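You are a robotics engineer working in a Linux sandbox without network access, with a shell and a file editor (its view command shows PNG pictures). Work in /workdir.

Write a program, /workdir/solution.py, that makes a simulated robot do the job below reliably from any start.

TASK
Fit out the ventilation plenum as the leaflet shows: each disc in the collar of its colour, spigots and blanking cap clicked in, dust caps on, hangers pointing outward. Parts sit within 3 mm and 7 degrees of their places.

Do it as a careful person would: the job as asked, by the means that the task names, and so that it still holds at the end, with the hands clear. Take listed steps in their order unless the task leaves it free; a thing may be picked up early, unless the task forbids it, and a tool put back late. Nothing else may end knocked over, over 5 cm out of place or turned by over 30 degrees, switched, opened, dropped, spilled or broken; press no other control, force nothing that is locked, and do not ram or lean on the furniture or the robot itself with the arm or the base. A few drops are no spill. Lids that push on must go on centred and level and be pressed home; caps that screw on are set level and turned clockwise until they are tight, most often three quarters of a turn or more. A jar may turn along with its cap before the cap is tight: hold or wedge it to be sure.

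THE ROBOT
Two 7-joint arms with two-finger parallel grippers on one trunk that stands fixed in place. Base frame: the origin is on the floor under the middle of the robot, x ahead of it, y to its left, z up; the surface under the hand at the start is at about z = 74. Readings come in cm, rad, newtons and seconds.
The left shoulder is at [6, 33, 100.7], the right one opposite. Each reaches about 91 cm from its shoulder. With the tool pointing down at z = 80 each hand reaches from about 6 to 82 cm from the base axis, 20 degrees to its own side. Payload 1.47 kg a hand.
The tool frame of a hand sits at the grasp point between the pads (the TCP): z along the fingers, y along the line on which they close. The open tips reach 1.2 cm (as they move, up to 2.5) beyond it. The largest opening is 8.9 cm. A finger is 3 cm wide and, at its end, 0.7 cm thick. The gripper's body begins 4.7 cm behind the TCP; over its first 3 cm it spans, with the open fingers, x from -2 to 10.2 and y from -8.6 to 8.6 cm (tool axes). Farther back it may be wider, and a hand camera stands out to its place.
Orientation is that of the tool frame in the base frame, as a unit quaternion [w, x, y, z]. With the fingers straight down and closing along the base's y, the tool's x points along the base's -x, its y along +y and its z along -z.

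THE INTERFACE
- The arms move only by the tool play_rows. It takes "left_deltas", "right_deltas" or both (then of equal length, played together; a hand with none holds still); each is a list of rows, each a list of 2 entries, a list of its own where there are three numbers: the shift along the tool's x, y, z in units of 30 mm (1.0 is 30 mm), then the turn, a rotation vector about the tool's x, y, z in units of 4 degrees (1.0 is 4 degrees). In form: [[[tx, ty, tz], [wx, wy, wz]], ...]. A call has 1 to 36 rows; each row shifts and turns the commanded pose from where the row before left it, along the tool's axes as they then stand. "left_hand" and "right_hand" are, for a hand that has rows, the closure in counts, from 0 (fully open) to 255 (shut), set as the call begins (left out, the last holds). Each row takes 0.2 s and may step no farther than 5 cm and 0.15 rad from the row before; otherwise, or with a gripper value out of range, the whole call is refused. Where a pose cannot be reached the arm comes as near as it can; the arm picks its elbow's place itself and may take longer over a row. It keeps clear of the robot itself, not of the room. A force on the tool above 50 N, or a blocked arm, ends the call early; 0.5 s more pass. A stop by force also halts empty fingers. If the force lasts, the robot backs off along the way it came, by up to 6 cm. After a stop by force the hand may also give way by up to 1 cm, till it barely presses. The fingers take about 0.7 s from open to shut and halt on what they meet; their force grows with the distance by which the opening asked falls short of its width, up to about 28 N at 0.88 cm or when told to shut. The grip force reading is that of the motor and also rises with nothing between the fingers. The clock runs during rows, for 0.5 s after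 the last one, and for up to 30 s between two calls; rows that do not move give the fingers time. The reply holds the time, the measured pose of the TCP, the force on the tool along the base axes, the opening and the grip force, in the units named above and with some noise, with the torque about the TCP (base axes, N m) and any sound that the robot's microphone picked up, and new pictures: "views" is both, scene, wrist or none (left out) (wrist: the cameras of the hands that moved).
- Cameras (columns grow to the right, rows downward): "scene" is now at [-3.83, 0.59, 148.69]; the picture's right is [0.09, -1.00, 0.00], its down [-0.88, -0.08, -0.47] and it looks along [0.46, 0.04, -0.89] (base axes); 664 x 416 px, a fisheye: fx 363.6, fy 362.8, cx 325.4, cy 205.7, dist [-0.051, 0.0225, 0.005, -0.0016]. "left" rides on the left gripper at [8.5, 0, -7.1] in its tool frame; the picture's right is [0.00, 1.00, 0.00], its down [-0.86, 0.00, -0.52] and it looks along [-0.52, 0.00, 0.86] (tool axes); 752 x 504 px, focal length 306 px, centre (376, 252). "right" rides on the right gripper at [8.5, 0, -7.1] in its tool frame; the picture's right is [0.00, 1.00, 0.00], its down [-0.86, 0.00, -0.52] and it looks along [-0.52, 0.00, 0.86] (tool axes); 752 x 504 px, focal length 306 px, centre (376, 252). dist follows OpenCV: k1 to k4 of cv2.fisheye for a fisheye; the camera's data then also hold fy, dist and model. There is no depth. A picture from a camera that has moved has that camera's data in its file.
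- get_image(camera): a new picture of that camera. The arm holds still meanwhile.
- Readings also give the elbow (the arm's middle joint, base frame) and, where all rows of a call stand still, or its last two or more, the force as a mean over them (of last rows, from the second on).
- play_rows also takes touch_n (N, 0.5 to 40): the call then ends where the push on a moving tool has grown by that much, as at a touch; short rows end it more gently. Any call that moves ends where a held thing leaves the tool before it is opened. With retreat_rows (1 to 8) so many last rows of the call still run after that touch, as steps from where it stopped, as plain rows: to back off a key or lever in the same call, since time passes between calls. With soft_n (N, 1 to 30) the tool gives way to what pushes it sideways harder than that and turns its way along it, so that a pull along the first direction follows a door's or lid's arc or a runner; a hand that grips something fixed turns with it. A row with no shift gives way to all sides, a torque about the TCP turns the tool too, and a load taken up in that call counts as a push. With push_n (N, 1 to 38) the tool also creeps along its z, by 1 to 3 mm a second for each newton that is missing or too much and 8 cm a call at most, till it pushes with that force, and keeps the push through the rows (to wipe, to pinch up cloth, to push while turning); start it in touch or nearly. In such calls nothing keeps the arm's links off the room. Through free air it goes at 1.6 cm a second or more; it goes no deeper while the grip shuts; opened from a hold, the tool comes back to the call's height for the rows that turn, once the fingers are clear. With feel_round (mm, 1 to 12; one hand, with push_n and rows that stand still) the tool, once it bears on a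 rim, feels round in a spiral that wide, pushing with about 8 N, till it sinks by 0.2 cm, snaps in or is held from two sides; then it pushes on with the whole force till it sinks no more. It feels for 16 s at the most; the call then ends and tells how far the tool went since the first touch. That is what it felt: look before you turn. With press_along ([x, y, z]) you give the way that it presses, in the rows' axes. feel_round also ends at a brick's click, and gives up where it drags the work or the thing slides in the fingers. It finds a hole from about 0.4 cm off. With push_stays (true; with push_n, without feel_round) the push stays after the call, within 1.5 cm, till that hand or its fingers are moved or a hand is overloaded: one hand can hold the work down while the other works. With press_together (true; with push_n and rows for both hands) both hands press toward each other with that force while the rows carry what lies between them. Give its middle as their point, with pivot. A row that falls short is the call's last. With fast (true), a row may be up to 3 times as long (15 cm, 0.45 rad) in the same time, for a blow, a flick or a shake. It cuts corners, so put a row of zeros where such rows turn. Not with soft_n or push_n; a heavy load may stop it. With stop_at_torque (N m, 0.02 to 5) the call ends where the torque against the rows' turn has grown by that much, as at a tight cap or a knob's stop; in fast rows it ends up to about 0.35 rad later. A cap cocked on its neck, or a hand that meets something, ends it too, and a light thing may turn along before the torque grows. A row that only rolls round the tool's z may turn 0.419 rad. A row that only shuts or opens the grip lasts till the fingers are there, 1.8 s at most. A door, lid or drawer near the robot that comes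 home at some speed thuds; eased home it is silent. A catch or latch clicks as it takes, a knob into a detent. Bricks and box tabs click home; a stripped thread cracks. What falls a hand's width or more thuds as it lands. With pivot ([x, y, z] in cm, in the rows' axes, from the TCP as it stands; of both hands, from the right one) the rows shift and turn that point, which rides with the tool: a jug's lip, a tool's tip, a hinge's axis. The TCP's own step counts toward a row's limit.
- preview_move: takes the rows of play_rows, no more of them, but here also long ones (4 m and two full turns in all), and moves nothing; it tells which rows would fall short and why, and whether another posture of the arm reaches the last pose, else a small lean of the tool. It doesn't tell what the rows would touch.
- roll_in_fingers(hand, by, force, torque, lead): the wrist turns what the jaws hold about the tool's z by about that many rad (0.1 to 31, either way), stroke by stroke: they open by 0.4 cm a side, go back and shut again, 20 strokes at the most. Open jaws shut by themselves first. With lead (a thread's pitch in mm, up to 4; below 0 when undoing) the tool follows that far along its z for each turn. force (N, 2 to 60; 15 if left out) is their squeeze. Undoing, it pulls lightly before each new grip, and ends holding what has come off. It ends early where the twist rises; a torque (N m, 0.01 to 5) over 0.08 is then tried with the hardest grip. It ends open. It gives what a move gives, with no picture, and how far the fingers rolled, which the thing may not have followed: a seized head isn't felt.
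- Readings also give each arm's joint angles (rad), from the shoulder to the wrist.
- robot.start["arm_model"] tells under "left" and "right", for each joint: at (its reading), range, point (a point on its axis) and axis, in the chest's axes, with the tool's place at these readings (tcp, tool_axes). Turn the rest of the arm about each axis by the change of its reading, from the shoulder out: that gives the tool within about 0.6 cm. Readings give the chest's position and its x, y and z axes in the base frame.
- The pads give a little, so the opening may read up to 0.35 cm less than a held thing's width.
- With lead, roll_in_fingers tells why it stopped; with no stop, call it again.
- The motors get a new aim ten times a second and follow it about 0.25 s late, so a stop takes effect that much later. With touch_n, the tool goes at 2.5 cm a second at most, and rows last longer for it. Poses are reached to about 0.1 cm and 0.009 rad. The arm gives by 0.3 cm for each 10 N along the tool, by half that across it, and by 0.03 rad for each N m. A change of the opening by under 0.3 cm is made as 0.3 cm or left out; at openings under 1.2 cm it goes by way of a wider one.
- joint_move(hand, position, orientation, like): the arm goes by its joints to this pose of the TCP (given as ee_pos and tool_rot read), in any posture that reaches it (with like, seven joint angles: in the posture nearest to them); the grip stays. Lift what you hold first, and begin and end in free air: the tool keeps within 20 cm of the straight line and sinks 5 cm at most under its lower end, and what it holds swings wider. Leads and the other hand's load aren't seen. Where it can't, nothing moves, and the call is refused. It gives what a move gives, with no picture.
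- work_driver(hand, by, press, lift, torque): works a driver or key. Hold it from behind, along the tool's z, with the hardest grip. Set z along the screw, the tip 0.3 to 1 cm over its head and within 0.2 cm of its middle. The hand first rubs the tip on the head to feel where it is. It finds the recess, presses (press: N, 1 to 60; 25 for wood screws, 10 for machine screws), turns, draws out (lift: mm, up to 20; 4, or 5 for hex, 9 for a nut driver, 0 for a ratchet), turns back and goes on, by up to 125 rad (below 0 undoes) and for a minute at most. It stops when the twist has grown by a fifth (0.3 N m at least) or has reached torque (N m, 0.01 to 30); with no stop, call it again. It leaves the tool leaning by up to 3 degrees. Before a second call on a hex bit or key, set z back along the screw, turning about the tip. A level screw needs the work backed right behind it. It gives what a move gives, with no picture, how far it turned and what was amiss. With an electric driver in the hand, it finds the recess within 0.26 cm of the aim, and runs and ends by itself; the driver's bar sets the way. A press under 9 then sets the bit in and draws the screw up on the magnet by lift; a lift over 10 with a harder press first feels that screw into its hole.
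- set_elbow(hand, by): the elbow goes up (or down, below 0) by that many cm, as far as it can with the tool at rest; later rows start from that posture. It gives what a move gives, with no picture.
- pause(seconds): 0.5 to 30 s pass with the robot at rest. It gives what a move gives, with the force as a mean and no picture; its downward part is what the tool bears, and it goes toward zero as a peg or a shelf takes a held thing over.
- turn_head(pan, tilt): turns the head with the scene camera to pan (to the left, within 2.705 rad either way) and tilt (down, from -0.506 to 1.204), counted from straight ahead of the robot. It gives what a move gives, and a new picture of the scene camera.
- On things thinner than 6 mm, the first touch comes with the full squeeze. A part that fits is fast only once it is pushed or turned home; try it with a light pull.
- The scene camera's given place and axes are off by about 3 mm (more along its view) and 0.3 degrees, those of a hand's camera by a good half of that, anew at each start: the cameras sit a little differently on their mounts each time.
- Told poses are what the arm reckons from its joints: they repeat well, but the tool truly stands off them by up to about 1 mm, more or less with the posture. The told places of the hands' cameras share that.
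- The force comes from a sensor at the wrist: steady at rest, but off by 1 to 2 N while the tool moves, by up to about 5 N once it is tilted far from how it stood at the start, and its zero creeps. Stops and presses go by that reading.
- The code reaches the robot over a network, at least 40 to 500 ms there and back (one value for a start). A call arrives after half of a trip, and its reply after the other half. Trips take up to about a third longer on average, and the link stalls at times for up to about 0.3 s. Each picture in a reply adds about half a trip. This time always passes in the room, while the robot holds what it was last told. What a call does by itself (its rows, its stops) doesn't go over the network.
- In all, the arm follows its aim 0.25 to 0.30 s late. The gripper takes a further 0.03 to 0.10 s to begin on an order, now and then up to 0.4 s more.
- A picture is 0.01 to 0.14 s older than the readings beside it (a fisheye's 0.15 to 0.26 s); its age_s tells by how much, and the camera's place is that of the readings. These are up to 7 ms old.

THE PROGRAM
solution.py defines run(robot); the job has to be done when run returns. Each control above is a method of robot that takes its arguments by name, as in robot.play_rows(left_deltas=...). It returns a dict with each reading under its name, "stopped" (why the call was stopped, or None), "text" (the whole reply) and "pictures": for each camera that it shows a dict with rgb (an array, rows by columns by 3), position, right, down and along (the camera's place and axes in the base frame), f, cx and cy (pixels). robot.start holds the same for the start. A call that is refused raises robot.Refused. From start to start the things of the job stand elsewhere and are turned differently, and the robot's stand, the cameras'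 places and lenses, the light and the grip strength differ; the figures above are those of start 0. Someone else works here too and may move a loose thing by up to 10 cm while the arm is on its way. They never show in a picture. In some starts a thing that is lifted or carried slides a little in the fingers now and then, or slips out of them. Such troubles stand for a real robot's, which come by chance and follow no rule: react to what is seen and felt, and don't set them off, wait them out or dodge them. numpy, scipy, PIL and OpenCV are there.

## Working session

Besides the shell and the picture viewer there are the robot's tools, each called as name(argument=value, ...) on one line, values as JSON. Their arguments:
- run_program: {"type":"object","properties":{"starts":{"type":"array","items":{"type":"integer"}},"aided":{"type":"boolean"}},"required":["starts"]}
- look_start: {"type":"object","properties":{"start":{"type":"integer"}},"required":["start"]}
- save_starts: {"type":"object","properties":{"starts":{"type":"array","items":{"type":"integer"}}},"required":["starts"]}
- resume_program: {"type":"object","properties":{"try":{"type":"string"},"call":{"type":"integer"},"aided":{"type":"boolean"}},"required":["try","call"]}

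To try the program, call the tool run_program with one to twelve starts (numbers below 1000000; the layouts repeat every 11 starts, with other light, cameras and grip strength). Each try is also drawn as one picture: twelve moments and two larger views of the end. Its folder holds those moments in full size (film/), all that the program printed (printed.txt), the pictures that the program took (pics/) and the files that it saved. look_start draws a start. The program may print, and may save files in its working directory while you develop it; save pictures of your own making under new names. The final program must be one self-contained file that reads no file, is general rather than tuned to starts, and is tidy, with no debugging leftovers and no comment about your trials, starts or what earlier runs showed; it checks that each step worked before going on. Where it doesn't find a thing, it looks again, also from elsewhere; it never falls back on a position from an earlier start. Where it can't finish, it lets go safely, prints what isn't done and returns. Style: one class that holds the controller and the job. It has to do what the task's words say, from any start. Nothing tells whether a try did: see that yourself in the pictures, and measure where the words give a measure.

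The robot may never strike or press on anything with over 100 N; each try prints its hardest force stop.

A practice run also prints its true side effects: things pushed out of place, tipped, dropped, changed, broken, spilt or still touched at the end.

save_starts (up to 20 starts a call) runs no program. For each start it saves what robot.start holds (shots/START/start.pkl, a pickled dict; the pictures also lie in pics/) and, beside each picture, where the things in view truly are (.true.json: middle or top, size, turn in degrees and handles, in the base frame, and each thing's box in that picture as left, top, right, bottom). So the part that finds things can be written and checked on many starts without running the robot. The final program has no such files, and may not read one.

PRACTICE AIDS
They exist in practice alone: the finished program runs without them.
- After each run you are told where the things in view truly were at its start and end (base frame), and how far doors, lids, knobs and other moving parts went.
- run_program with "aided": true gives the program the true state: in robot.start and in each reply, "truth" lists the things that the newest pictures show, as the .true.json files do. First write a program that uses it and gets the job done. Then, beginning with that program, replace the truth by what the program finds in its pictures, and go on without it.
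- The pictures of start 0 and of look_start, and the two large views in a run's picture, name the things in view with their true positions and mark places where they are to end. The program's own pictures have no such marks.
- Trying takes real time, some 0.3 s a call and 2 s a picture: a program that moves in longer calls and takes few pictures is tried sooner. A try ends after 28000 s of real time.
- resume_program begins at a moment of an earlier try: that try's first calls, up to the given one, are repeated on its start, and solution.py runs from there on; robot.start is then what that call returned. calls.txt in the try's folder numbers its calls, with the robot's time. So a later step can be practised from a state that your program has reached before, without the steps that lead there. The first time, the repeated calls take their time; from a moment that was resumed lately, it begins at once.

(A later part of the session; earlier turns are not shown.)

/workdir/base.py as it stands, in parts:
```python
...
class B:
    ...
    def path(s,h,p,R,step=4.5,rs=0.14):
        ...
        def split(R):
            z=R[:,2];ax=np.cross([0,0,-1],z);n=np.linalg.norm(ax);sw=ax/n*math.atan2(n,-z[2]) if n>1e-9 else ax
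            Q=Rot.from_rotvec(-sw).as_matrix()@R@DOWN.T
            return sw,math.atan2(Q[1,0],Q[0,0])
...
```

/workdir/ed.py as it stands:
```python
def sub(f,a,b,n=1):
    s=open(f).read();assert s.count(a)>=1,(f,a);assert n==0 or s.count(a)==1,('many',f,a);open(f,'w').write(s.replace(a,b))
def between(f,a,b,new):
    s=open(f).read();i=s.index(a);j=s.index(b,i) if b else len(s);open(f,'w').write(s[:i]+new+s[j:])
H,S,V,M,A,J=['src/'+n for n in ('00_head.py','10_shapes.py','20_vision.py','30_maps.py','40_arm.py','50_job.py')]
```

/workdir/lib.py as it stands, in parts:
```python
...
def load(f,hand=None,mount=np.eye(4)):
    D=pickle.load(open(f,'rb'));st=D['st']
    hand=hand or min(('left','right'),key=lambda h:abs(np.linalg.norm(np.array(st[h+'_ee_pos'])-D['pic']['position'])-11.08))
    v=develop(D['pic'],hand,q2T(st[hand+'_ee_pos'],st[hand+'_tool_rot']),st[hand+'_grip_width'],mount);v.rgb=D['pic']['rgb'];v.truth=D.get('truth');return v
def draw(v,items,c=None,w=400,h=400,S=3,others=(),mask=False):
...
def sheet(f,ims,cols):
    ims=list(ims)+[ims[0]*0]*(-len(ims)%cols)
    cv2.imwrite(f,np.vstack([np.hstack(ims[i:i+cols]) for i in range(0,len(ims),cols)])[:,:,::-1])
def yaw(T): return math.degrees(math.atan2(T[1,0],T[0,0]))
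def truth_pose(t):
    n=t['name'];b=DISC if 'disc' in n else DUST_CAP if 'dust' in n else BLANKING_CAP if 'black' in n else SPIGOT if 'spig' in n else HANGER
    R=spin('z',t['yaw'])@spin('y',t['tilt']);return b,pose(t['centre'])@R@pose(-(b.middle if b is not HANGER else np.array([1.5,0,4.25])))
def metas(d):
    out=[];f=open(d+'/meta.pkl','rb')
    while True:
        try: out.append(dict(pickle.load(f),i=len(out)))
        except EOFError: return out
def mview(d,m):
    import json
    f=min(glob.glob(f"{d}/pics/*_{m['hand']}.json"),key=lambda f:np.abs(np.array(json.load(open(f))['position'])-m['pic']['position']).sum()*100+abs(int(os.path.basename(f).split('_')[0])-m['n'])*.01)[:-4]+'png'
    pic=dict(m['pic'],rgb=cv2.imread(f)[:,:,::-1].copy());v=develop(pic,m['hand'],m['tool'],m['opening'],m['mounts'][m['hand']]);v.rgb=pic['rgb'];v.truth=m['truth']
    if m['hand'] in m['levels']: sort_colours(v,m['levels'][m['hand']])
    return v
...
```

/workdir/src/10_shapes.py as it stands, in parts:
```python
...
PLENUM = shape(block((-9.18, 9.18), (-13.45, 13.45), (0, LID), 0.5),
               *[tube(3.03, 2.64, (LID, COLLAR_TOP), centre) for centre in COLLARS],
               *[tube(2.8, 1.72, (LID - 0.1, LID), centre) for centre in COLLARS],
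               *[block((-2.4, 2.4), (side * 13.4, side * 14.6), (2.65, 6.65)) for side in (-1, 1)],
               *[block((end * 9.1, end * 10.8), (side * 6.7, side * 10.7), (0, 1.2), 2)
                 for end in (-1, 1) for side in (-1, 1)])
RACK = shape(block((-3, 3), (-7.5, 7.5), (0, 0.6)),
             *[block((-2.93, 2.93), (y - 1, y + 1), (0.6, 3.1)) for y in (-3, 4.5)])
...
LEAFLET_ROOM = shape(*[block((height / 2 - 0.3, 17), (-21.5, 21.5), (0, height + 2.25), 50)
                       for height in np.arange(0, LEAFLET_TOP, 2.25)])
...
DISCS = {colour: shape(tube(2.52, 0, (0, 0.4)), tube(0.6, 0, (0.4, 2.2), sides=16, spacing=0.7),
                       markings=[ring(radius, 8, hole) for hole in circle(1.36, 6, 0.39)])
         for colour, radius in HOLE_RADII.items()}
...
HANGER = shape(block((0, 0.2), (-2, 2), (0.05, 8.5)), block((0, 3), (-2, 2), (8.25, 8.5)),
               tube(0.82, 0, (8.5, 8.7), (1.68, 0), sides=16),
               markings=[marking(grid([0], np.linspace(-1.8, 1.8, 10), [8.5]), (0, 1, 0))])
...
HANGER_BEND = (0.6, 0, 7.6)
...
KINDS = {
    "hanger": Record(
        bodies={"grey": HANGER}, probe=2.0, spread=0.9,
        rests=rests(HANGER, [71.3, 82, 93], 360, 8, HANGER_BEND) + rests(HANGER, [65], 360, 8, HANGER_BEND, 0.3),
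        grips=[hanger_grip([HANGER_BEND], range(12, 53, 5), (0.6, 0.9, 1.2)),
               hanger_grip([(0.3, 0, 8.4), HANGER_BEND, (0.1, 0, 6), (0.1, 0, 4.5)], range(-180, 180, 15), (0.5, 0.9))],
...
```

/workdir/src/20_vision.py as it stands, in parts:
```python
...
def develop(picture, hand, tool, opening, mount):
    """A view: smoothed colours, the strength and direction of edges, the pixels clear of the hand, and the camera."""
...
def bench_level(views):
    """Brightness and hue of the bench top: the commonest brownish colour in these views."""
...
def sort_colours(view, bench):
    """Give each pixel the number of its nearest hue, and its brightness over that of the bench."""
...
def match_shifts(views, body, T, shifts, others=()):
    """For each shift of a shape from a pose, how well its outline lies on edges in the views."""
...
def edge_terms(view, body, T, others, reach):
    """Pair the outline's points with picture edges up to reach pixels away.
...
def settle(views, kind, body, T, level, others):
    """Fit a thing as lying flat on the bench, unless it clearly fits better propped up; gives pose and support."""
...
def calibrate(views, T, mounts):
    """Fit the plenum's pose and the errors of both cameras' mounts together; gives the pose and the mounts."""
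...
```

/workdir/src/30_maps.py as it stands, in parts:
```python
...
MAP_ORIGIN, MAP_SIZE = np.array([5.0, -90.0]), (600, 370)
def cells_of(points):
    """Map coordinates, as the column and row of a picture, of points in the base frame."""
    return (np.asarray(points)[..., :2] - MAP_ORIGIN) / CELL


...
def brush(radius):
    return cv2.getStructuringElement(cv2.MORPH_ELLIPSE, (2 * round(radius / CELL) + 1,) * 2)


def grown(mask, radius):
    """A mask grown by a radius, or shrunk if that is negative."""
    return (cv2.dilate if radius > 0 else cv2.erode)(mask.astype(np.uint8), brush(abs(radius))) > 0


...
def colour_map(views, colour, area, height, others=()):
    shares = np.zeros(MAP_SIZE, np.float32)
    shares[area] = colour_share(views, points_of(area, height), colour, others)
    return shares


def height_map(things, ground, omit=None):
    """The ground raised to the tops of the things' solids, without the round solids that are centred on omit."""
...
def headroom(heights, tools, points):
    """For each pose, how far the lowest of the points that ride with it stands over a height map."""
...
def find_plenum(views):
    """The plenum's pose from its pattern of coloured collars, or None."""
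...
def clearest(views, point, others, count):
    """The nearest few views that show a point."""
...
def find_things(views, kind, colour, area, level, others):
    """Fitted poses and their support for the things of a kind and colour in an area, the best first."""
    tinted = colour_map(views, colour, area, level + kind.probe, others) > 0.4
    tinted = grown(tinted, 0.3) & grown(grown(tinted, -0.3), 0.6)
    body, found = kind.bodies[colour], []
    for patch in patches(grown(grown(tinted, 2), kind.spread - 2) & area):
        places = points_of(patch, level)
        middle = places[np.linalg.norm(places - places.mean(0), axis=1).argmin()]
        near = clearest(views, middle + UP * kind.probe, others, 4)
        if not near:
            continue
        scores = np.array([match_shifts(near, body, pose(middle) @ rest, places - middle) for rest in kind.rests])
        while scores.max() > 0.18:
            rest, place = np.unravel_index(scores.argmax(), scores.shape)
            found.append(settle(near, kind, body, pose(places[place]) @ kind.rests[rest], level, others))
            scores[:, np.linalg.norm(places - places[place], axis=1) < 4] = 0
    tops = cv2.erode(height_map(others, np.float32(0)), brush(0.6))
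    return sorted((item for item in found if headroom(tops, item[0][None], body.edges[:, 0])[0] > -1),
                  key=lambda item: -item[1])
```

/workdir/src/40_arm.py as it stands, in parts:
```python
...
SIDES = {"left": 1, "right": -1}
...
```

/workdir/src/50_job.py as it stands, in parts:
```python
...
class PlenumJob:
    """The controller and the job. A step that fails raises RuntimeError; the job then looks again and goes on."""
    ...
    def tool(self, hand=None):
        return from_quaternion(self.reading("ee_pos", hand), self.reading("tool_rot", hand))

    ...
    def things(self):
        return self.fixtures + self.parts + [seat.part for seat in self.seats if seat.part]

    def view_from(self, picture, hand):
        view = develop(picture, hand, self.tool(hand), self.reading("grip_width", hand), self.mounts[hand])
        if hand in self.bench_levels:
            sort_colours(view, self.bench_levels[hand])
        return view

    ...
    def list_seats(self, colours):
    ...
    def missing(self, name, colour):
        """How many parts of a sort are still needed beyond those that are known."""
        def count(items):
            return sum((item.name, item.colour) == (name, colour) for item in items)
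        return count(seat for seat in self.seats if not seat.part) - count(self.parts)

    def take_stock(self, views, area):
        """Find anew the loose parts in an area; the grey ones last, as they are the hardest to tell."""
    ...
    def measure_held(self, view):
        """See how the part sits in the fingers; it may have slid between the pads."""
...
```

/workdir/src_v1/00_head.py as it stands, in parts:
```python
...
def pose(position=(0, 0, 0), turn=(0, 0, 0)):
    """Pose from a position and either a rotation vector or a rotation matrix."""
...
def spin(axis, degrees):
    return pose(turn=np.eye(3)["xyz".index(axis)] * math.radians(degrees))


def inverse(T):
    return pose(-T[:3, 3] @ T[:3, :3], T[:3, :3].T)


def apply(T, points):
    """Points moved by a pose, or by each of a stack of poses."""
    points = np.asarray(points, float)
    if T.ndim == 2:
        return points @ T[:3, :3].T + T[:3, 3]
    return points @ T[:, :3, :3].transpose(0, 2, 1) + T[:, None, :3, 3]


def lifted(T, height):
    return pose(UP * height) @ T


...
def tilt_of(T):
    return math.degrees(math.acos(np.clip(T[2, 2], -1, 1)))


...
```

View /workdir/v/a.png

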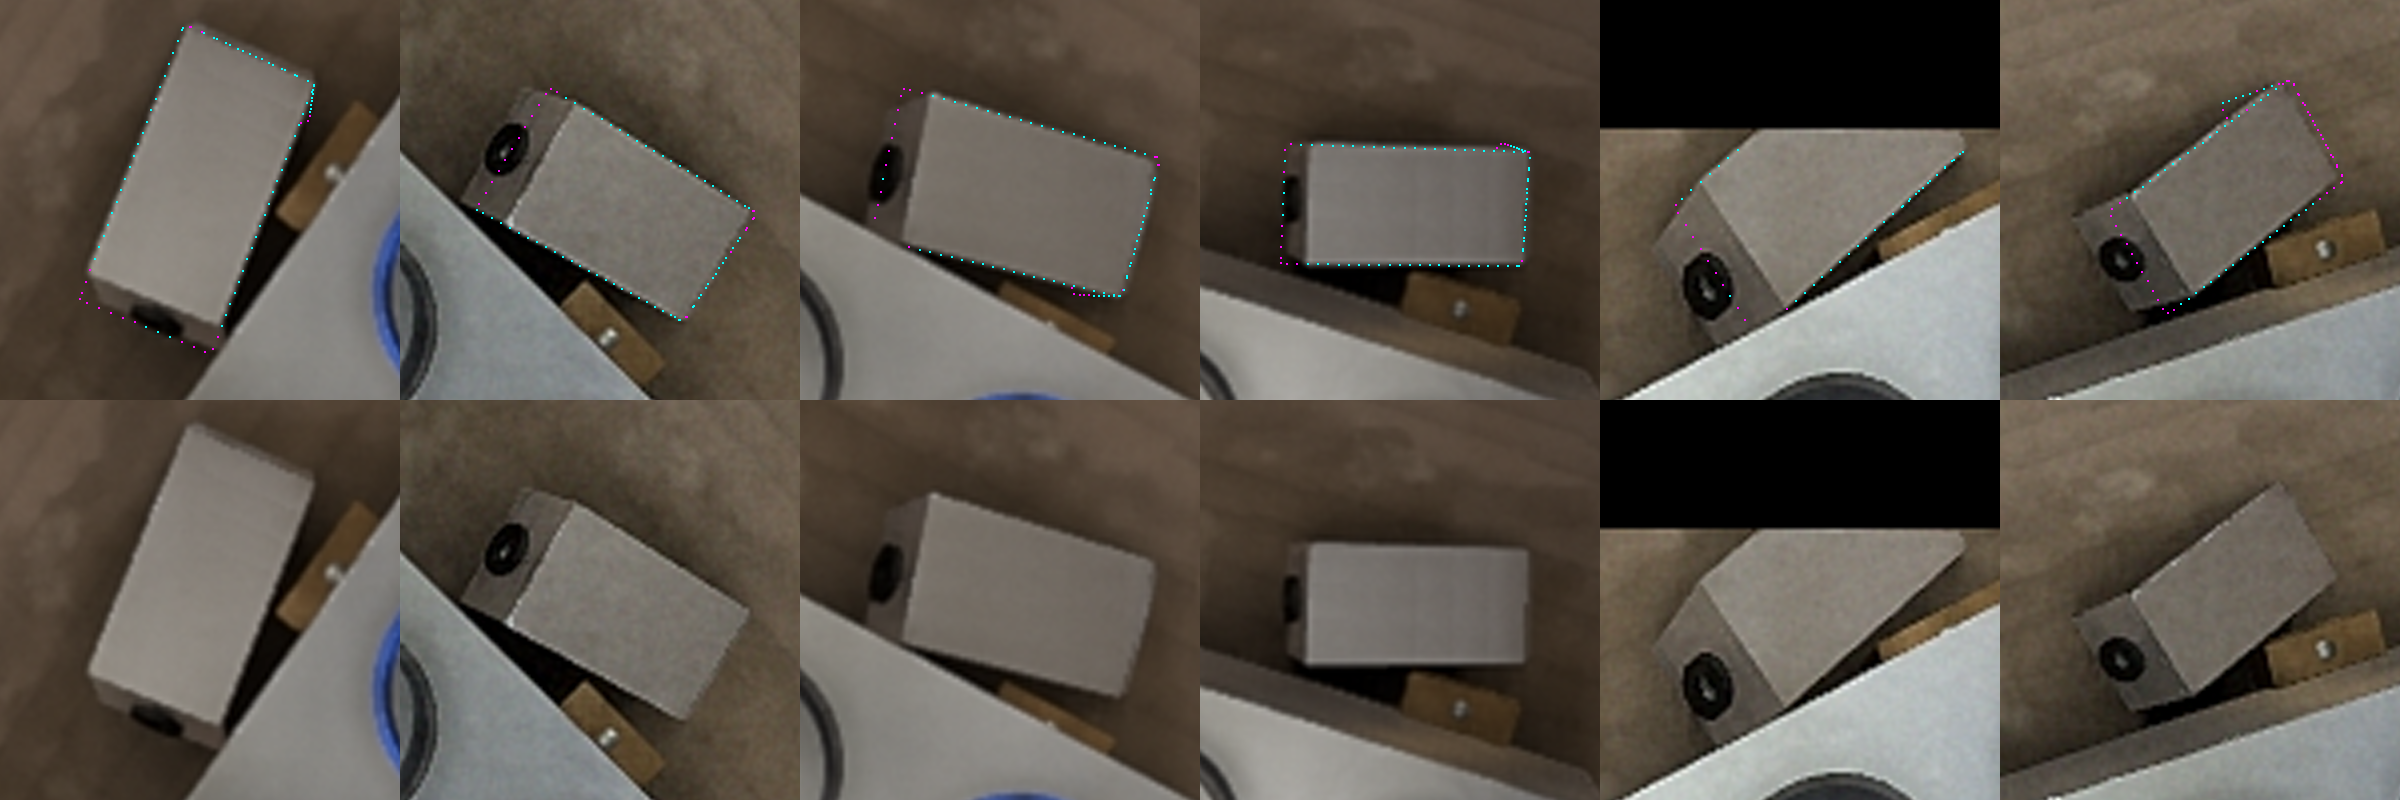

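```bash
cd /workdir; cat > bench.py <<'EOF'
from lib import *
import itertools
class R: pass
def survey(d):
    """job with fixtures + survey views + truth list for a run dir"""
    k=int(d.split('start')[1]);r=R();r.start=pickle.load(open(f'shots/{k%11}/start.pkl','rb'));J=PlenumJob(r)
    if '005_' in d:
        vs=[load(f) for f in sorted(glob.glob(d+'/s_*.pkl'))]+[J.view_from(r.start['pictures'][h],h) for h in SIDES]
        for h in SIDES:
            b=bench_level([v for v in vs if v.hand==h])
            for v in vs:
                if v.hand==h: sort_colours(v,b)
        T,m=calibrate(vs,find_plenum(vs),J.mounts);T2,J.bench,L,rack,cols,_=pickle.load(open(f'w{k}.pkl','rb'))
        J.plenum=Record(body=PLENUM,pose=T);J.fixtures=[J.plenum,Record(body=LEAFLET_ROOM,pose=L),Record(body=RACK,pose=rack)];J.list_seats(cols)
    else:
        f=min(glob.glob(d+'/state_*.pkl'),key=lambda f:int(f.split('_')[-1][:-4]));D=pickle.load(open(f,'rb'))
        vs=[mview(d,dict(m,mounts=D['mounts'],levels=D['levels'])) for m in metas(d) if m['n']<=D['n']]
        for h in SIDES:
            import json
            pic=json.load(open(f'{d}/pics/000_{h}.json'));pic=dict(pic,rgb=cv2.imread(f'{d}/pics/000_{h}.png')[:,:,::-1].copy())
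            try:
                told=pose(pic['position'],np.array([pic[a] for a in ('right','down','along')]).T);tool=told@inverse(inverse(vs[0].tool)@vs[0].told)
                v=develop(pic,h,tool,8.88,D['mounts'][h]);v.rgb=pic['rgb'];sort_colours(v,D['levels'][h]);vs.append(v)
            except KeyError as e: print('no',e,pic.keys())
        J.fixtures=D['fixtures'];J.plenum=J.fixtures[0];J.seats=D['seats'];J.bench=np.unpackbits(D['bench']).reshape(MAP_SIZE)>0;J.mounts=D['mounts']
    truth={}
    for v in vs:
        for t in getattr(v,'truth',None) or []: truth[(t['name'],round(t['centre'][0]/1.),round(t['centre'][1]/1.))]=t
    return J,vs,list(truth.values())
def hanger_errors(parts,truth):
    out=[]
    for t in truth:
        if 'hanger' not in t['name']: continue
        hs=[p for p in parts if p.name=='hanger']
        if not hs: out.append('MISSED');continue
        p=min(hs,key=lambda p:np.linalg.norm(apply(p.pose,[1.5,0,4.25])-t['centre']));e=apply(p.pose,[1.5,0,4.25])-t['centre']
        dy=(yaw(p.pose)-t['yaw']+180)%360-180
        out.append(f"{'BAD ' if np.linalg.norm(e)>.8 or abs(tilt_of(p.pose)-t['tilt'])>6 else ''}{np.round(t['centre'][:2])} e{np.round(e,1)} y{dy:.0f} t{tilt_of(p.pose):.0f}/{t['tilt']}")
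    return out
DIRS=sorted(glob.glob('runs/005_*'))+sorted(glob.glob('runs/007_*'))+sorted(glob.glob('runs/009_*'))
if __name__=='__main__':
    for d in sys.argv[1:] or DIRS:
        J,vs,truth=survey(d);t0=time.time();J.take_stock(vs,J.bench)
        miss=[(s.colour,s.name) for s in J.seats if J.missing(s.name,s.colour)]
        print(d[5:],len(J.parts),set(miss) or '',' | '.join(hanger_errors(J.parts,truth)),f'{time.time()-t0:.0f}s',flush=True)
EOF
export OMP_NUM_THREADS=1 OPENBLAS_NUM_THREADS=1; (python3 bench.py runs/005_* > v/b1.txt 2>&1 &); python3 bench.py runs/007* runs/009*; sleep 60; cat v/b1.txt
```

```text
007_start4 18  [ 67. -28.] e[ 0.1 -0.2 -0. ] y-0 t71/71 | [ 36. -23.] e[-0.1 -0.2 -0. ] y-0 t71/71 17s
007_start5 18  [ 66. -28.] e[-0.1 -0.1 -0.3] y1 t71/75 | [ 48. -29.] e[ 0.2  0.1 -0.1] y0 t71/71 15s
009_start1 18  [ 56. -29.] e[ 0.3 -0.1 -0.1] y1 t71/71 | BAD [ 70. -12.] e[0.  0.4 0.4] y-16 t104/71 15s
009_start10 18  [ 66. -23.] e[ 0.2  0.  -0.3] y-7 t92/93 | [ 76. -30.] e[-0.3  0.2 -0. ] y-1 t95/94 16s
009_start2 18  [ 70. -11.] e[-0.  -0.2 -0.2] y-19 t71/71 | [ 62. -19.] e[-0.2 -0.3 -0.1] y-0 t71/71 12s
009_start3 18  [ 76. -34.] e[ 0.4  0.2 -0.1] y-2 t68/67 | [ 72. -17.] e[ 0.3  0.1 -0. ] y0 t71/71 15s
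009_start6 18  [ 56. -15.] e[-0.2 -0.2 -0.2] y2 t70/71 | [ 43. -18.] e[ 0.1 -0.3  0. ] y1 t82/82 21s
009_start9 18  [ 42. -13.] e[-0.1 -0.2  0. ] y0 t71/71 | BAD [73.  8.] e[0.1 0.4 0.3] y-10 t104/71 17s
005_start0 18  [ 67. -22.] e[ 0.   0.3 -0.1] y0 t71/71 | [59.  4.] e[ 0.1 -0.1 -0.2] y0 t71/71 16s
005_start1 18  [ 56. -29.] e[ 0.4 -0.1 -0.1] y0 t71/71 | [ 70. -12.] e[ 0.1 -0.2 -0. ] y-1 t71/71 20s
005_start10 18  [ 66. -23.] e[0.3 0.1 0. ] y-6 t95/93 | [ 76. -30.] e[-0.3  0.2  0. ] y-12 t95/94 14s
005_start2 18  [ 70. -11.] e[-0.  -0.2 -0.3] y-19 t71/71 | [ 62. -19.] e[-0.2 -0.2 -0.1] y0 t71/71 11s
005_start3 18  [ 76. -34.] e[ 0.4  0.1 -0.2] y1 t71/67 | [ 72. -17.] e[ 0.4  0.1 -0. ] y0 t71/71 22s
005_start4 18  [ 67. -28.] e[ 0.1 -0.2 -0.1] y-0 t71/71 | [ 36. -23.] e[-0.1 -0.2 -0.1] y-0 t71/71 12s
005_start5 18  [ 66. -28.] e[-0.1 -0.  -0.3] y-0 t71/75 | [ 48. -29.] e[ 0.2  0.2 -0.1] y0 t71/71 16s
005_start6 18  [ 56. -15.] e[-0.3 -0.1 -0. ] y1 t72/71 | [ 43. -18.] e[ 0.  -0.3  0. ] y4 t81/82 15s
005_start7 18  [ 37. -17.] e[-0.1 -0.2 -0.1] y0 t71/71 | [58.  1.] e[ 0.3 -0.  -0.1] y1 t71/71 17s
005_start8 18  [73.  2.] e[ 0.1  0.3 -0.1] y0 t71/71 | [ 49. -28.] e[-0.2 -0.1 -0. ] y-0 t71/71 15s
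005_start9 18  [ 42. -13.] e[-0.1 -0.1  0. ] y-0 t71/71 | [73.  8.] e[ 0.2 -0.2  0.1] y-0 t71/71 17s
```

```bash
cd /workdir; cat > u8.py <<'EOF'
from bench import *
import bench
ims=[]
for d in sys.argv[1:]:
    J,vs,truth=survey(d);J.take_stock(vs,J.bench);J.parts=[p for p in J.parts if p.name!='hanger'];k=KINDS['hanger']
    area=grown(J.bench,-1)
    for T,s in find_things(vs,k,'grey',area,74,J.things()): print(d,T[:3,3],round(yaw(T)),round(tilt_of(T)),round(s,2))
    for t in truth:
        if 'hanger' in t['name']:
            T=truth_pose(t)[1];near=clearest(vs,apply(T,HANGER.middle),J.things(),4);Q,s=settle(near,k,HANGER,T,74,J.things());print('  from truth',Q[:3,3],round(yaw(Q)),round(tilt_of(Q)),round(s,2),'coarse',match_shifts(near,HANGER,Q,np.zeros((1,3))))
    cm=colour_map(vs,'grey',area,74+k.probe,J.things());im=cv2.cvtColor((cm*255).astype(np.uint8),cv2.COLOR_GRAY2RGB);im[cm>.4,0]=255
    for t in truth:
        if 'hanger' in t['name']:
            q=cells_of(apply(truth_pose(t)[1],HANGER_BEND));im[int(q[1]+.5),int(q[0]+.5)]=(0,255,0)
    ims.append(cv2.resize(im[130:400,70:290],None,fx=3,fy=3,interpolation=0))
sheet('v/a.png',ims,len(ims))
EOF
export OMP_NUM_THREADS=1 OPENBLAS_NUM_THREADS=1; python3 u8.py runs/009_start1 runs/009_start9 runs/009_start2
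```

```text
runs/009_start1 [69.42 -7.59 77.04] 91 104 0.7
runs/009_start1 [ 71.86 -16.13  74.21] 106 71 0.64
runs/009_start1 [ 60.57 -29.5   74.17] 170 71 0.58
runs/009_start1 [80.61 -9.32 77.83] 27 103 0.36
runs/009_start1 [ 51.83 -28.02  77.37] -174 98 0.3
runs/009_start1 [ 54.24 -22.59  74.2 ] -34 71 0.15
  from truth [ 60.57 -29.5   74.17] 170 71 0.59 coarse [0.66]
  from truth [ 71.86 -16.13  74.21] 106 71 0.65 coarse [0.7]
runs/009_start9 [71.87 11.91 77.03] 95 104 0.7
runs/009_start9 [ 39.73 -16.78  74.21] 55 71 0.6
runs/009_start9 [74.01  3.35 74.21] 104 71 0.59
runs/009_start9 [45.08 -9.39 74.19] -127 71 0.29
runs/009_start9 [33.16 -7.39 74.19] -24 71 0.16
runs/009_start9 [30.99 -2.75 74.2 ] 6 71 0.1
runs/009_start9 [44.08 66.42 74.2 ] 77 71 0.09
runs/009_start9 [39.5  63.65 74.2 ] 70 71 0.08
runs/009_start9 [57.34 78.41 74.2 ] -108 71 0.07
runs/009_start9 [86.16 80.2  77.49] 120 95 0.07
runs/009_start9 [47.87 63.84 74.2 ] 70 71 0.06
  from truth [ 39.73 -16.77  74.21] 55 71 0.61 coarse [0.7]
  from truth [74.01  3.35 74.21] 104 71 0.59 coarse [0.7]
runs/009_start2 [ 58.4  -22.47  74.18] 42 71 0.68
runs/009_start2 [ 69.   -15.3   74.21] 72 71 0.59
runs/009_start2 [ 65.58 -15.99  74.19] -138 71 0.32
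runs/009_start2 [71.93 -6.38 74.19] -108 71 0.27
runs/009_start2 [ 80.58 -15.43  74.2 ] 156 71 0.18
  from truth [ 69.47 -15.44  74.2 ] 76 71 0.43 coarse [0.61]
  from truth [ 58.45 -22.4   74.18] 42 71 0.61 coarse [0.53]
```

View /workdir/v/a.png

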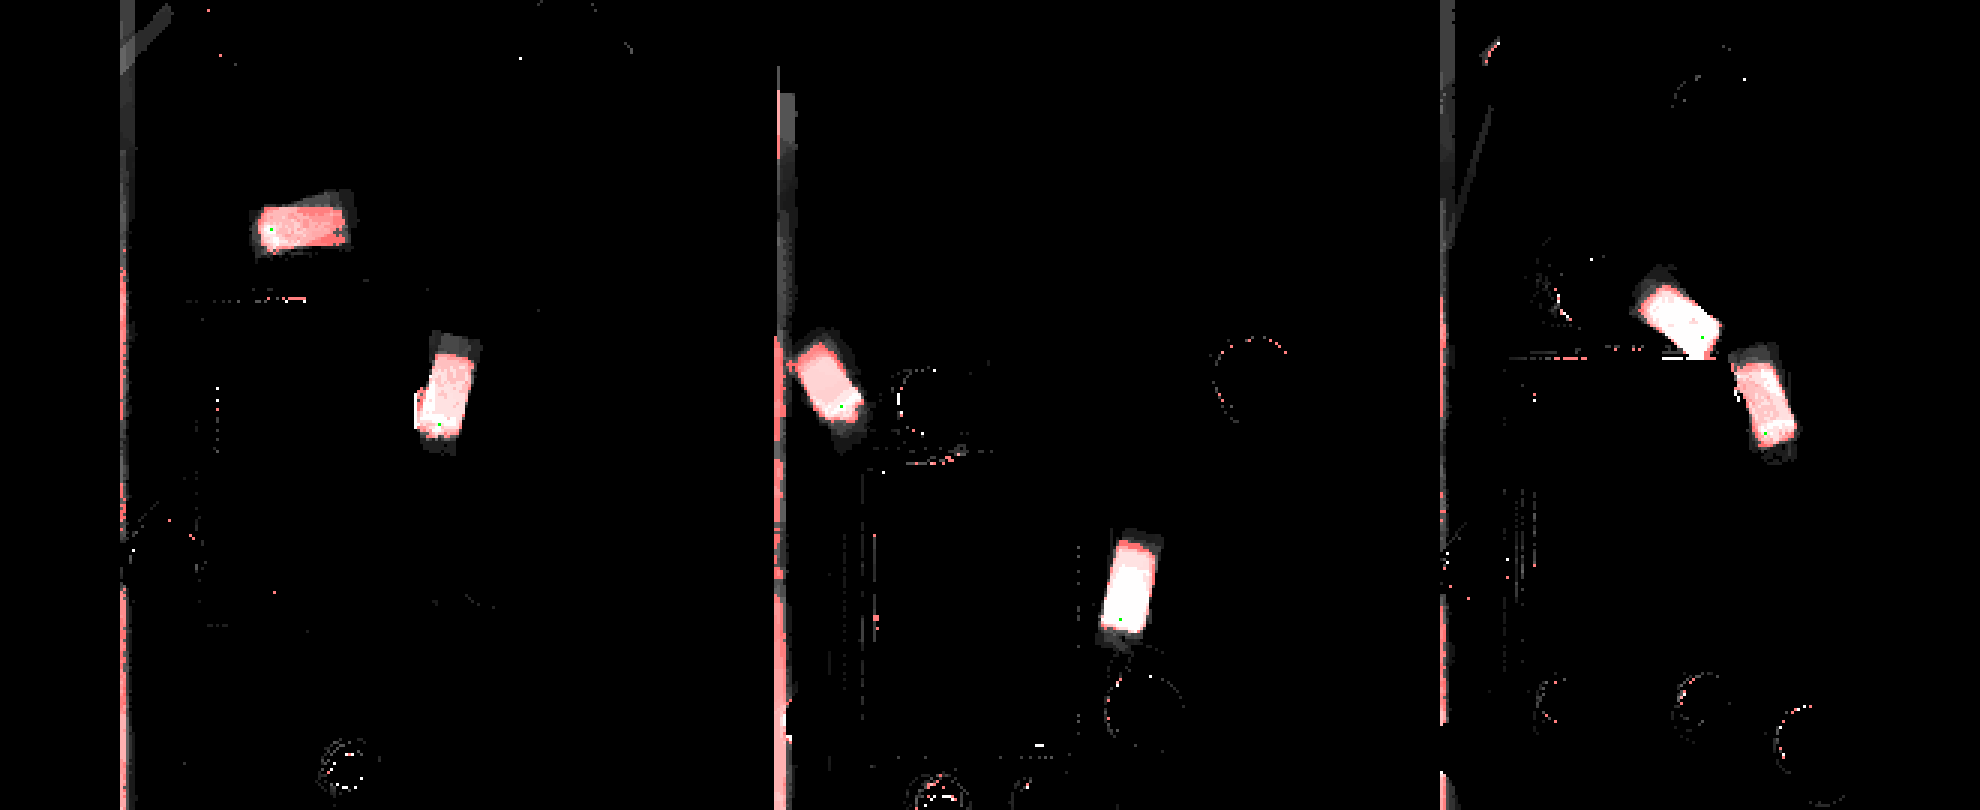

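```bash
cd /workdir; cat > u9.py <<'EOF'
from bench import *
for d in sys.argv[1:]:
    J,vs,truth=survey(d);k=KINDS['hanger'];pk=f"v/stock_{d[5:]}.pkl"
    if not os.path.exists(pk): J.take_stock(vs,J.bench);pickle.dump([(p.name,p.colour,p.pose) for p in J.parts if p.name!='hanger'],open(pk,'wb'))
    J.parts=[Record(name=n,colour=c,kind=KINDS[n],body=KINDS[n].bodies[c],pose=P) for n,c,P in pickle.load(open(pk,'rb'))]
    area=grown(J.bench,-1);others=J.things();cands=find_things(vs,k,'grey',area,74,others)
    for t in truth:
        if 'hanger' not in t['name']: continue
        P=truth_pose(t)[1];near=clearest(vs,apply(P,HANGER.middle),others,4);more=clearest(vs,apply(P,HANGER.middle),others,8)
        cs=[(T,s) for T,s in cands if np.linalg.norm(apply(T,HANGER.middle)-apply(P,HANGER.middle))<4]
        F=P@pose((0,0,4.25))@spin('x',180)@pose((0,0,-4.25));F=lifted(F,0)
        cs.append(settle(near,k,HANGER,F,74,others))
        out=[]
        for T,s in cs:
            ok=np.linalg.norm(T[:3,3]-P[:3,3])<2.5
            a=np.concatenate([edge_terms(v,HANGER,T,others,1.5).support for v in near]);b=np.concatenate([edge_terms(v,HANGER,T,others,1.5).support for v in more])
            out.append(f"{'OK' if ok else 'no'} t{tilt_of(T):.0f} s{s:.2f} s8 {b.mean():.2f} n4 {(a-.25).sum():.0f} n8 {(b-.25).sum():.0f}")
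        print(d[5:],' | '.join(out),flush=True)
EOF
export OMP_NUM_THREADS=1 OPENBLAS_NUM_THREADS=1; (python3 u9.py runs/005_* > v/b1.txt 2>&1 &); python3 u9.py runs/007* runs/009*; sleep 75; cat v/b1.txt
```

```text
007_start4 OK t71 s0.52 s8 0.54 n4 145 n8 313 | no t109 s0.53 s8 0.47 n4 106 n8 176
007_start4 OK t71 s0.58 s8 0.56 n4 168 n8 331 | no t71 s0.31 s8 0.22 n4 24 n8 -29 | no t113 s0.66 s8 0.59 n4 150 n8 265
007_start5 OK t71 s0.68 s8 0.71 n4 191 n8 373 | no t108 s0.76 s8 0.63 n4 179 n8 293
007_start5 OK t71 s0.64 s8 0.69 n4 192 n8 401 | no t84 s0.34 s8 0.29 n4 50 n8 44 | no t113 s0.64 s8 0.57 n4 175 n8 309
009_start1 OK t71 s0.58 s8 0.61 n4 196 n8 352 | no t98 s0.30 s8 0.21 n4 26 n8 -34 | no t110 s0.60 s8 0.58 n4 170 n8 271
009_start1 no t104 s0.70 s8 0.56 n4 200 n8 251 | OK t71 s0.64 s8 0.69 n4 224 n8 402 | no t115 s0.74 s8 0.67 n4 208 n8 335
009_start10 no t92 s0.71 s8 0.64 n4 213 n8 372 | no t91 s0.71 s8 0.67 n4 213 n8 377
009_start10 no t95 s0.72 s8 0.64 n4 181 n8 314 | no t95 s0.69 s8 0.63 n4 178 n8 309
009_start2 OK t71 s0.59 s8 0.54 n4 151 n8 269 | no t71 s0.27 s8 0.26 n4 4 n8 5 | no t114 s0.35 s8 0.32 n4 47 n8 55
009_start2 OK t71 s0.68 s8 0.65 n4 155 n8 302 | no t71 s0.32 s8 0.24 n4 22 n8 -11 | no t114 s0.78 s8 0.69 n4 191 n8 314
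009_start3 OK t68 s0.65 s8 0.63 n4 219 n8 354 | no t71 s0.26 s8 0.18 n4 5 n8 -53 | no t113 s0.64 s8 0.54 n4 159 n8 216
009_start3 OK t71 s0.58 s8 0.61 n4 138 n8 265 | no t91 s0.36 s8 0.29 n4 49 n8 23 | no t114 s0.73 s8 0.69 n4 179 n8 259
009_start6 OK t70 s0.71 s8 0.69 n4 256 n8 390 | no t80 s0.43 s8 0.33 n4 81 n8 67 | no t109 s0.15 s8 0.15 n4 -39 n8 -76
009_start6 OK t82 s0.61 s8 0.65 n4 202 n8 404 | no t100 s0.76 s8 0.72 n4 146 n8 283
009_start9 OK t71 s0.60 s8 0.62 n4 198 n8 406 | no t71 s0.29 s8 0.24 n4 24 n8 -8 | no t114 s0.71 s8 0.64 n4 186 n8 321
009_start9 no t104 s0.70 s8 0.56 n4 190 n8 257 | OK t71 s0.59 s8 0.66 n4 197 n8 359 | no t115 s0.80 s8 0.69 n4 239 n8 348
005_start0 OK t71 s0.68 s8 0.60 n4 181 n8 216 | no t93 s0.35 s8 0.33 n4 57 n8 65 | no t110 s0.52 s8 0.45 n4 135 n8 149
005_start0 OK t71 s0.62 s8 0.62 n4 198 n8 324 | no t76 s0.41 s8 0.31 n4 82 n8 54 | no t112 s0.63 s8 0.54 n4 182 n8 241
005_start1 OK t71 s0.67 s8 0.63 n4 215 n8 243 | no t89 s0.32 s8 0.30 n4 38 n8 28 | no t112 s0.68 s8 0.60 n4 201 n8 193
005_start1 OK t71 s0.68 s8 0.69 n4 200 n8 292 | no t71 s0.33 s8 0.32 n4 47 n8 49 | no t112 s0.59 s8 0.61 n4 163 n8 215
005_start10 no t95 s0.65 s8 0.62 n4 212 n8 251 | no t91 s0.46 s8 0.49 n4 126 n8 150
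005_start10 no t95 s0.80 s8 0.68 n4 234 n8 276 | no t95 s0.79 s8 0.68 n4 232 n8 276
005_start2 OK t71 s0.63 s8 0.54 n4 163 n8 162 | no t71 s0.39 s8 0.38 n4 77 n8 71 | no t110 s0.28 s8 0.26 n4 14 n8 7
005_start2 OK t71 s0.70 s8 0.72 n4 216 n8 216 | no t71 s0.35 s8 0.35 n4 51 n8 51 | no t113 s0.66 s8 0.67 n4 163 n8 163
005_start3 OK t71 s0.55 s8 0.47 n4 150 n8 158 | no t95 s0.26 s8 0.24 n4 10 n8 -4 | no t117 s0.66 s8 0.65 n4 184 n8 227
005_start3 OK t71 s0.63 s8 0.66 n4 195 n8 251 | no t81 s0.31 s8 0.32 n4 34 n8 38 | no t111 s0.71 s8 0.75 n4 195 n8 253
005_start4 OK t71 s0.51 s8 0.53 n4 147 n8 233 | no t112 s0.54 s8 0.48 n4 121 n8 147
005_start4 OK t71 s0.58 s8 0.60 n4 145 n8 145 | no t71 s0.31 s8 0.33 n4 29 n8 29 | no t113 s0.66 s8 0.67 n4 132 n8 132
005_start5 OK t71 s0.67 s8 0.66 n4 193 n8 261 | no t94 s0.15 s8 0.12 n4 -30 n8 -54 | no t107 s0.69 s8 0.63 n4 163 n8 214
005_start5 OK t71 s0.63 s8 0.67 n4 200 n8 224 | no t94 s0.37 s8 0.37 n4 70 n8 67 | no t112 s0.67 s8 0.63 n4 167 n8 176
005_start6 OK t72 s0.73 s8 0.72 n4 237 n8 261 | no t104 s0.54 s8 0.52 n4 144 n8 144 | no t110 s0.13 s8 0.14 n4 -50 n8 -58
005_start6 OK t81 s0.70 s8 0.67 n4 205 n8 241 | no t100 s0.74 s8 0.73 n4 148 n8 174
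005_start7 OK t71 s0.61 s8 0.62 n4 172 n8 221 | no t71 s0.28 s8 0.26 n4 17 n8 5 | no t111 s0.59 s8 0.62 n4 154 n8 195
005_start7 OK t71 s0.59 s8 0.57 n4 183 n8 289 | no t92 s0.41 s8 0.29 n4 77 n8 34 | no t112 s0.76 s8 0.64 n4 224 n8 324
005_start8 OK t71 s0.61 s8 0.62 n4 210 n8 269 | no t71 s0.21 s8 0.19 n4 -29 n8 -41 | no t109 s0.65 s8 0.64 n4 186 n8 226
005_start8 OK t71 s0.59 s8 0.61 n4 165 n8 193 | no t94 s0.19 s8 0.18 n4 -21 n8 -34 | no t112 s0.64 s8 0.61 n4 155 n8 175
```

```bash
cd /workdir; python3 - <<'EOF'
from ed import *
sub(M,"""    tops = cv2.erode(height_map(others, np.float32(0)), brush(0.6))
    return sorted((item for item in found if headroom(tops, item[0][None], body.edges[:, 0])[0] > -1),""","""    tops = cv2.erode(height_map(others, np.float32(level + 0.3)), brush(0.6))
    return sorted((item for item in found if headroom(tops, item[0][None], body.edges[:, 0])[0] > -1),""")
EOF
cat > held.py <<'EOF'
from lib import *
def cases():
    out=[]
    for d in sorted(glob.glob('runs/007_*')+glob.glob('runs/009_*')+glob.glob('runs/01[5-9]_*')+glob.glob('runs/02*')):
        if not os.path.exists(d+'/meta.pkl'): continue
        for m in metas(d):
            if not m['held'] or not m['truth'] or m['stack'][-1]!='line_up': continue
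            name,in_hand=m['held'];T=m['tool']@in_hand;body=list(KINDS[name].bodies.values())[0];mid=body.middle if name!='hanger' else np.array([1.5,0,4.25])
            ts=[t for t in m['truth'] if name in t['name']]
            if not ts: continue
            t=min(ts,key=lambda t:np.linalg.norm(apply(T,mid)-t['centre']))
            if np.linalg.norm(apply(T,mid)-t['centre'])>3: continue
            if name=='disc': body=DISCS[t['name'].split()[0]]
            out.append(Record(d=d,m=m,name=name,body=body,mid=mid,t=t,in_hand=in_hand))
    return out
def err(c,T):
    return apply(T,c.mid)-c.t['centre']
if __name__=='__main__':
    cs=cases()
    for name in KINDS:
        E=[]
        for c in cs:
            if c.name!=name: continue
            v=mview(c.d,c.m);J=PlenumJob.__new__(PlenumJob);J.held=Record(part=Record(body=c.body,kind=KINDS[name]),in_hand=c.in_hand.copy());J.measure_held(v)
            R=v.tool[:3,:3];a=err(c,v.tool@c.in_hand)@R;b=err(c,v.tool@J.held.in_hand)@R;E.append(np.r_[a,b,tilt_of(v.tool@c.in_hand)-c.t['tilt'],tilt_of(v.tool@J.held.in_hand)-c.t['tilt']])
            if np.abs(E[-1][:6]).max()>.33 or np.abs(E[-1][6:]).max()>2.5: print('  ',c.d[5:],c.m['n'],c.m['hand'][0],'lean %.0f'%(180-tilt_of(v.tool)),E[-1])
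        E=np.array(E);print(name,len(E),'mean',E.mean(0),'sd',E.std(0))
EOF
export OMP_NUM_THREADS=1 OPENBLAS_NUM_THREADS=1; python3 held.py
```

```text
   007_start4 52 l lean 37 [-0.02 -0.01  0.29 -0.02 -0.02  0.29 -2.9  -2.88]
   007_start5 38 r lean 47 [-0.19 -0.   -0.28 -1.39 -0.    1.2  -3.71 -3.73]
   007_start5 64 r lean 32 [-0.01  0.13  0.22 -0.12  0.13  0.35 -1.92 -1.91]
   009_start1 37 l lean 37 [ 0.44  0.06 -0.24 -0.25  0.06  0.41 -4.64 -4.74]
   009_start10 73 r lean 37 [ 0.19 -0.06  0.42 -0.15 -0.06  0.47 -0.65 -0.65]
   009_start2 114 l lean 37 [0.34 0.08 0.23 0.04 0.05 0.08 0.31 0.36]
   009_start3 89 r lean 37 [ 0.26 -0.05  0.13  0.06 -0.06  0.19 -0.58  3.77]
hanger 14 mean [ 0.18  0.    0.11 -0.19  0.    0.31 -1.2  -0.88] sd [0.16 0.05 0.18 0.34 0.05 0.28 1.53 2.01]
   007_start4 82 l lean 0 [ 0.   -0.06 -0.01 -0.29 -0.06  0.4   0.47  0.47]
   007_start4 123 l lean 0 [ 0.01 -0.    0.   -0.29  0.    0.43  0.23  0.23]
   007_start5 122 r lean 10 [-0.01  0.07 -0.03 -0.24  0.07  0.34  0.15  0.22]
   007_start5 136 r lean 20 [ 0.14  0.06 -0.45 -0.17  0.06  0.23  0.07  0.1 ]
   009_start1 163 l lean 0 [ 0.09  0.01 -0.03 -0.16  0.01  0.35  0.11  0.13]
   009_start10 90 l lean 0 [-0.05 -0.01  0.12 -0.28 -0.01  0.34  0.16  0.18]
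   009_start10 104 l lean 0 [-0.15 -0.09  0.1  -0.35 -0.09  0.4   0.26  0.25]
   009_start10 119 r lean 0 [-0.01 -0.08  0.1  -0.2  -0.07  0.3   0.16  4.92]
   009_start10 133 r lean 10 [-0.04 -0.07  0.14 -0.19 -0.07  0.34  0.14  0.11]
   009_start10 147 r lean 20 [-0.09 -0.04  0.1  -0.12 -0.04  0.28 -0.69  3.84]
   009_start2 208 l lean 0 [ 0.08  0.17  0.07 -0.2   0.16  0.38 -0.51 -0.51]
   009_start2 223 l lean 0 [ 0.11  0.11  0.03 -0.15  0.11  0.41  0.11  4.87]
   009_start3 120 l lean 0 [ 0.08  0.05  0.03 -0.15  0.05  0.25  0.32  4.75]
   009_start3 162 r lean 10 [ 0.04  0.03 -0.04 -0.21  0.02  0.36  0.23  0.29]
   009_start6 102 l lean 0 [-0.04 -0.04  0.01 -0.3  -0.04  0.3   0.34  4.91]
   009_start6 161 r lean 0 [ 0.04  0.01  0.05 -0.26  0.01  0.37  0.36  4.99]
disc 40 mean [ 0.03 -0.   -0.01 -0.14 -0.    0.22 -0.05  0.64] sd [0.07 0.07 0.1  0.13 0.07 0.16 0.38 1.75]
   007_start4 137 l lean 0 [-0.07  0.   -0.05  0.01  0.    0.01  0.32  5.27]
   009_start1 217 l lean 0 [ 0.04 -0.05 -0.08  0.02 -0.06 -0.    0.11  4.86]
blanking cap 8 mean [-0.01 -0.02  0.   -0.04 -0.02  0.07  0.16  1.37] sd [0.06 0.06 0.08 0.08 0.05 0.08 0.31 2.16]
   009_start10 239 l lean 10 [ 0.   -0.01 -0.15  0.14 -0.02 -0.23 -1.74  2.87]
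   009_start3 278 r lean 20 [ 0.36  0.03  0.11 -0.08  0.01  0.27 -0.84 -0.77]
spigot 25 mean [-0.    0.01 -0.02 -0.05  0.    0.05  0.01  0.26] sd [0.12 0.06 0.08 0.1  0.06 0.13 0.5  0.64]
   009_start1 302 r lean 0 [ 0.18  0.01 -0.44 -0.11  0.02  0.35 -0.89 -0.88]
   009_start10 279 r lean 0 [-0.04  0.03  0.17 -0.03  0.02  0.02  0.26  4.9 ]
   009_start10 352 l lean 10 [-0.17  0.07  0.14 -0.19  0.07  0.2  -0.67  9.24]
   009_start3 348 r lean 10 [ 0.05  0.   -0.03 -0.05  0.01  0.05  0.16 10.07]
   009_start6 310 r lean 0 [-0.07  0.02 -0.05 -0.1   0.02 -0.08  0.16  4.94]
   009_start9 314 r lean 0 [ 0.03  0.02 -0.11 -0.11  0.02 -0.06  0.26  5.04]
dust cap 40 mean [-0.02 -0.01 -0.03 -0.13 -0.    0.1   0.03  0.9 ] sd [0.09 0.04 0.1  0.07 0.04 0.09 0.38 2.42]
```

```bash
cd /workdir; cat > u10.py <<'EOF'
from held import *
cs=cases();ims=[]
for name in KINDS:
    sel=[c for c in cs if c.name==name];print(name,sel[0].t['size'])
    for c in sel[::max(1,len(sel)//4)][:4]:
        v=mview(c.d,c.m);T=v.tool@c.in_hand;T=pose(-err(c,T))@T
        ims.append(draw(v,[(c.body,T)],S=2.2,w=440,h=400))
sheet('v/a.png',ims[:8],4);sheet('v/b.png',ims[8:],4)
EOF
export OMP_NUM_THREADS=1 OPENBLAS_NUM_THREADS=1; python3 u10.py
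```

```text
hanger [3.0, 4.0, 8.5]
disc [5.0, 5.0, 2.2]
blanking cap [6.0, 6.0, 3.2]
spigot [6.1, 6.1, 5.4]
dust cap [5.8, 5.8, 3.3]
```

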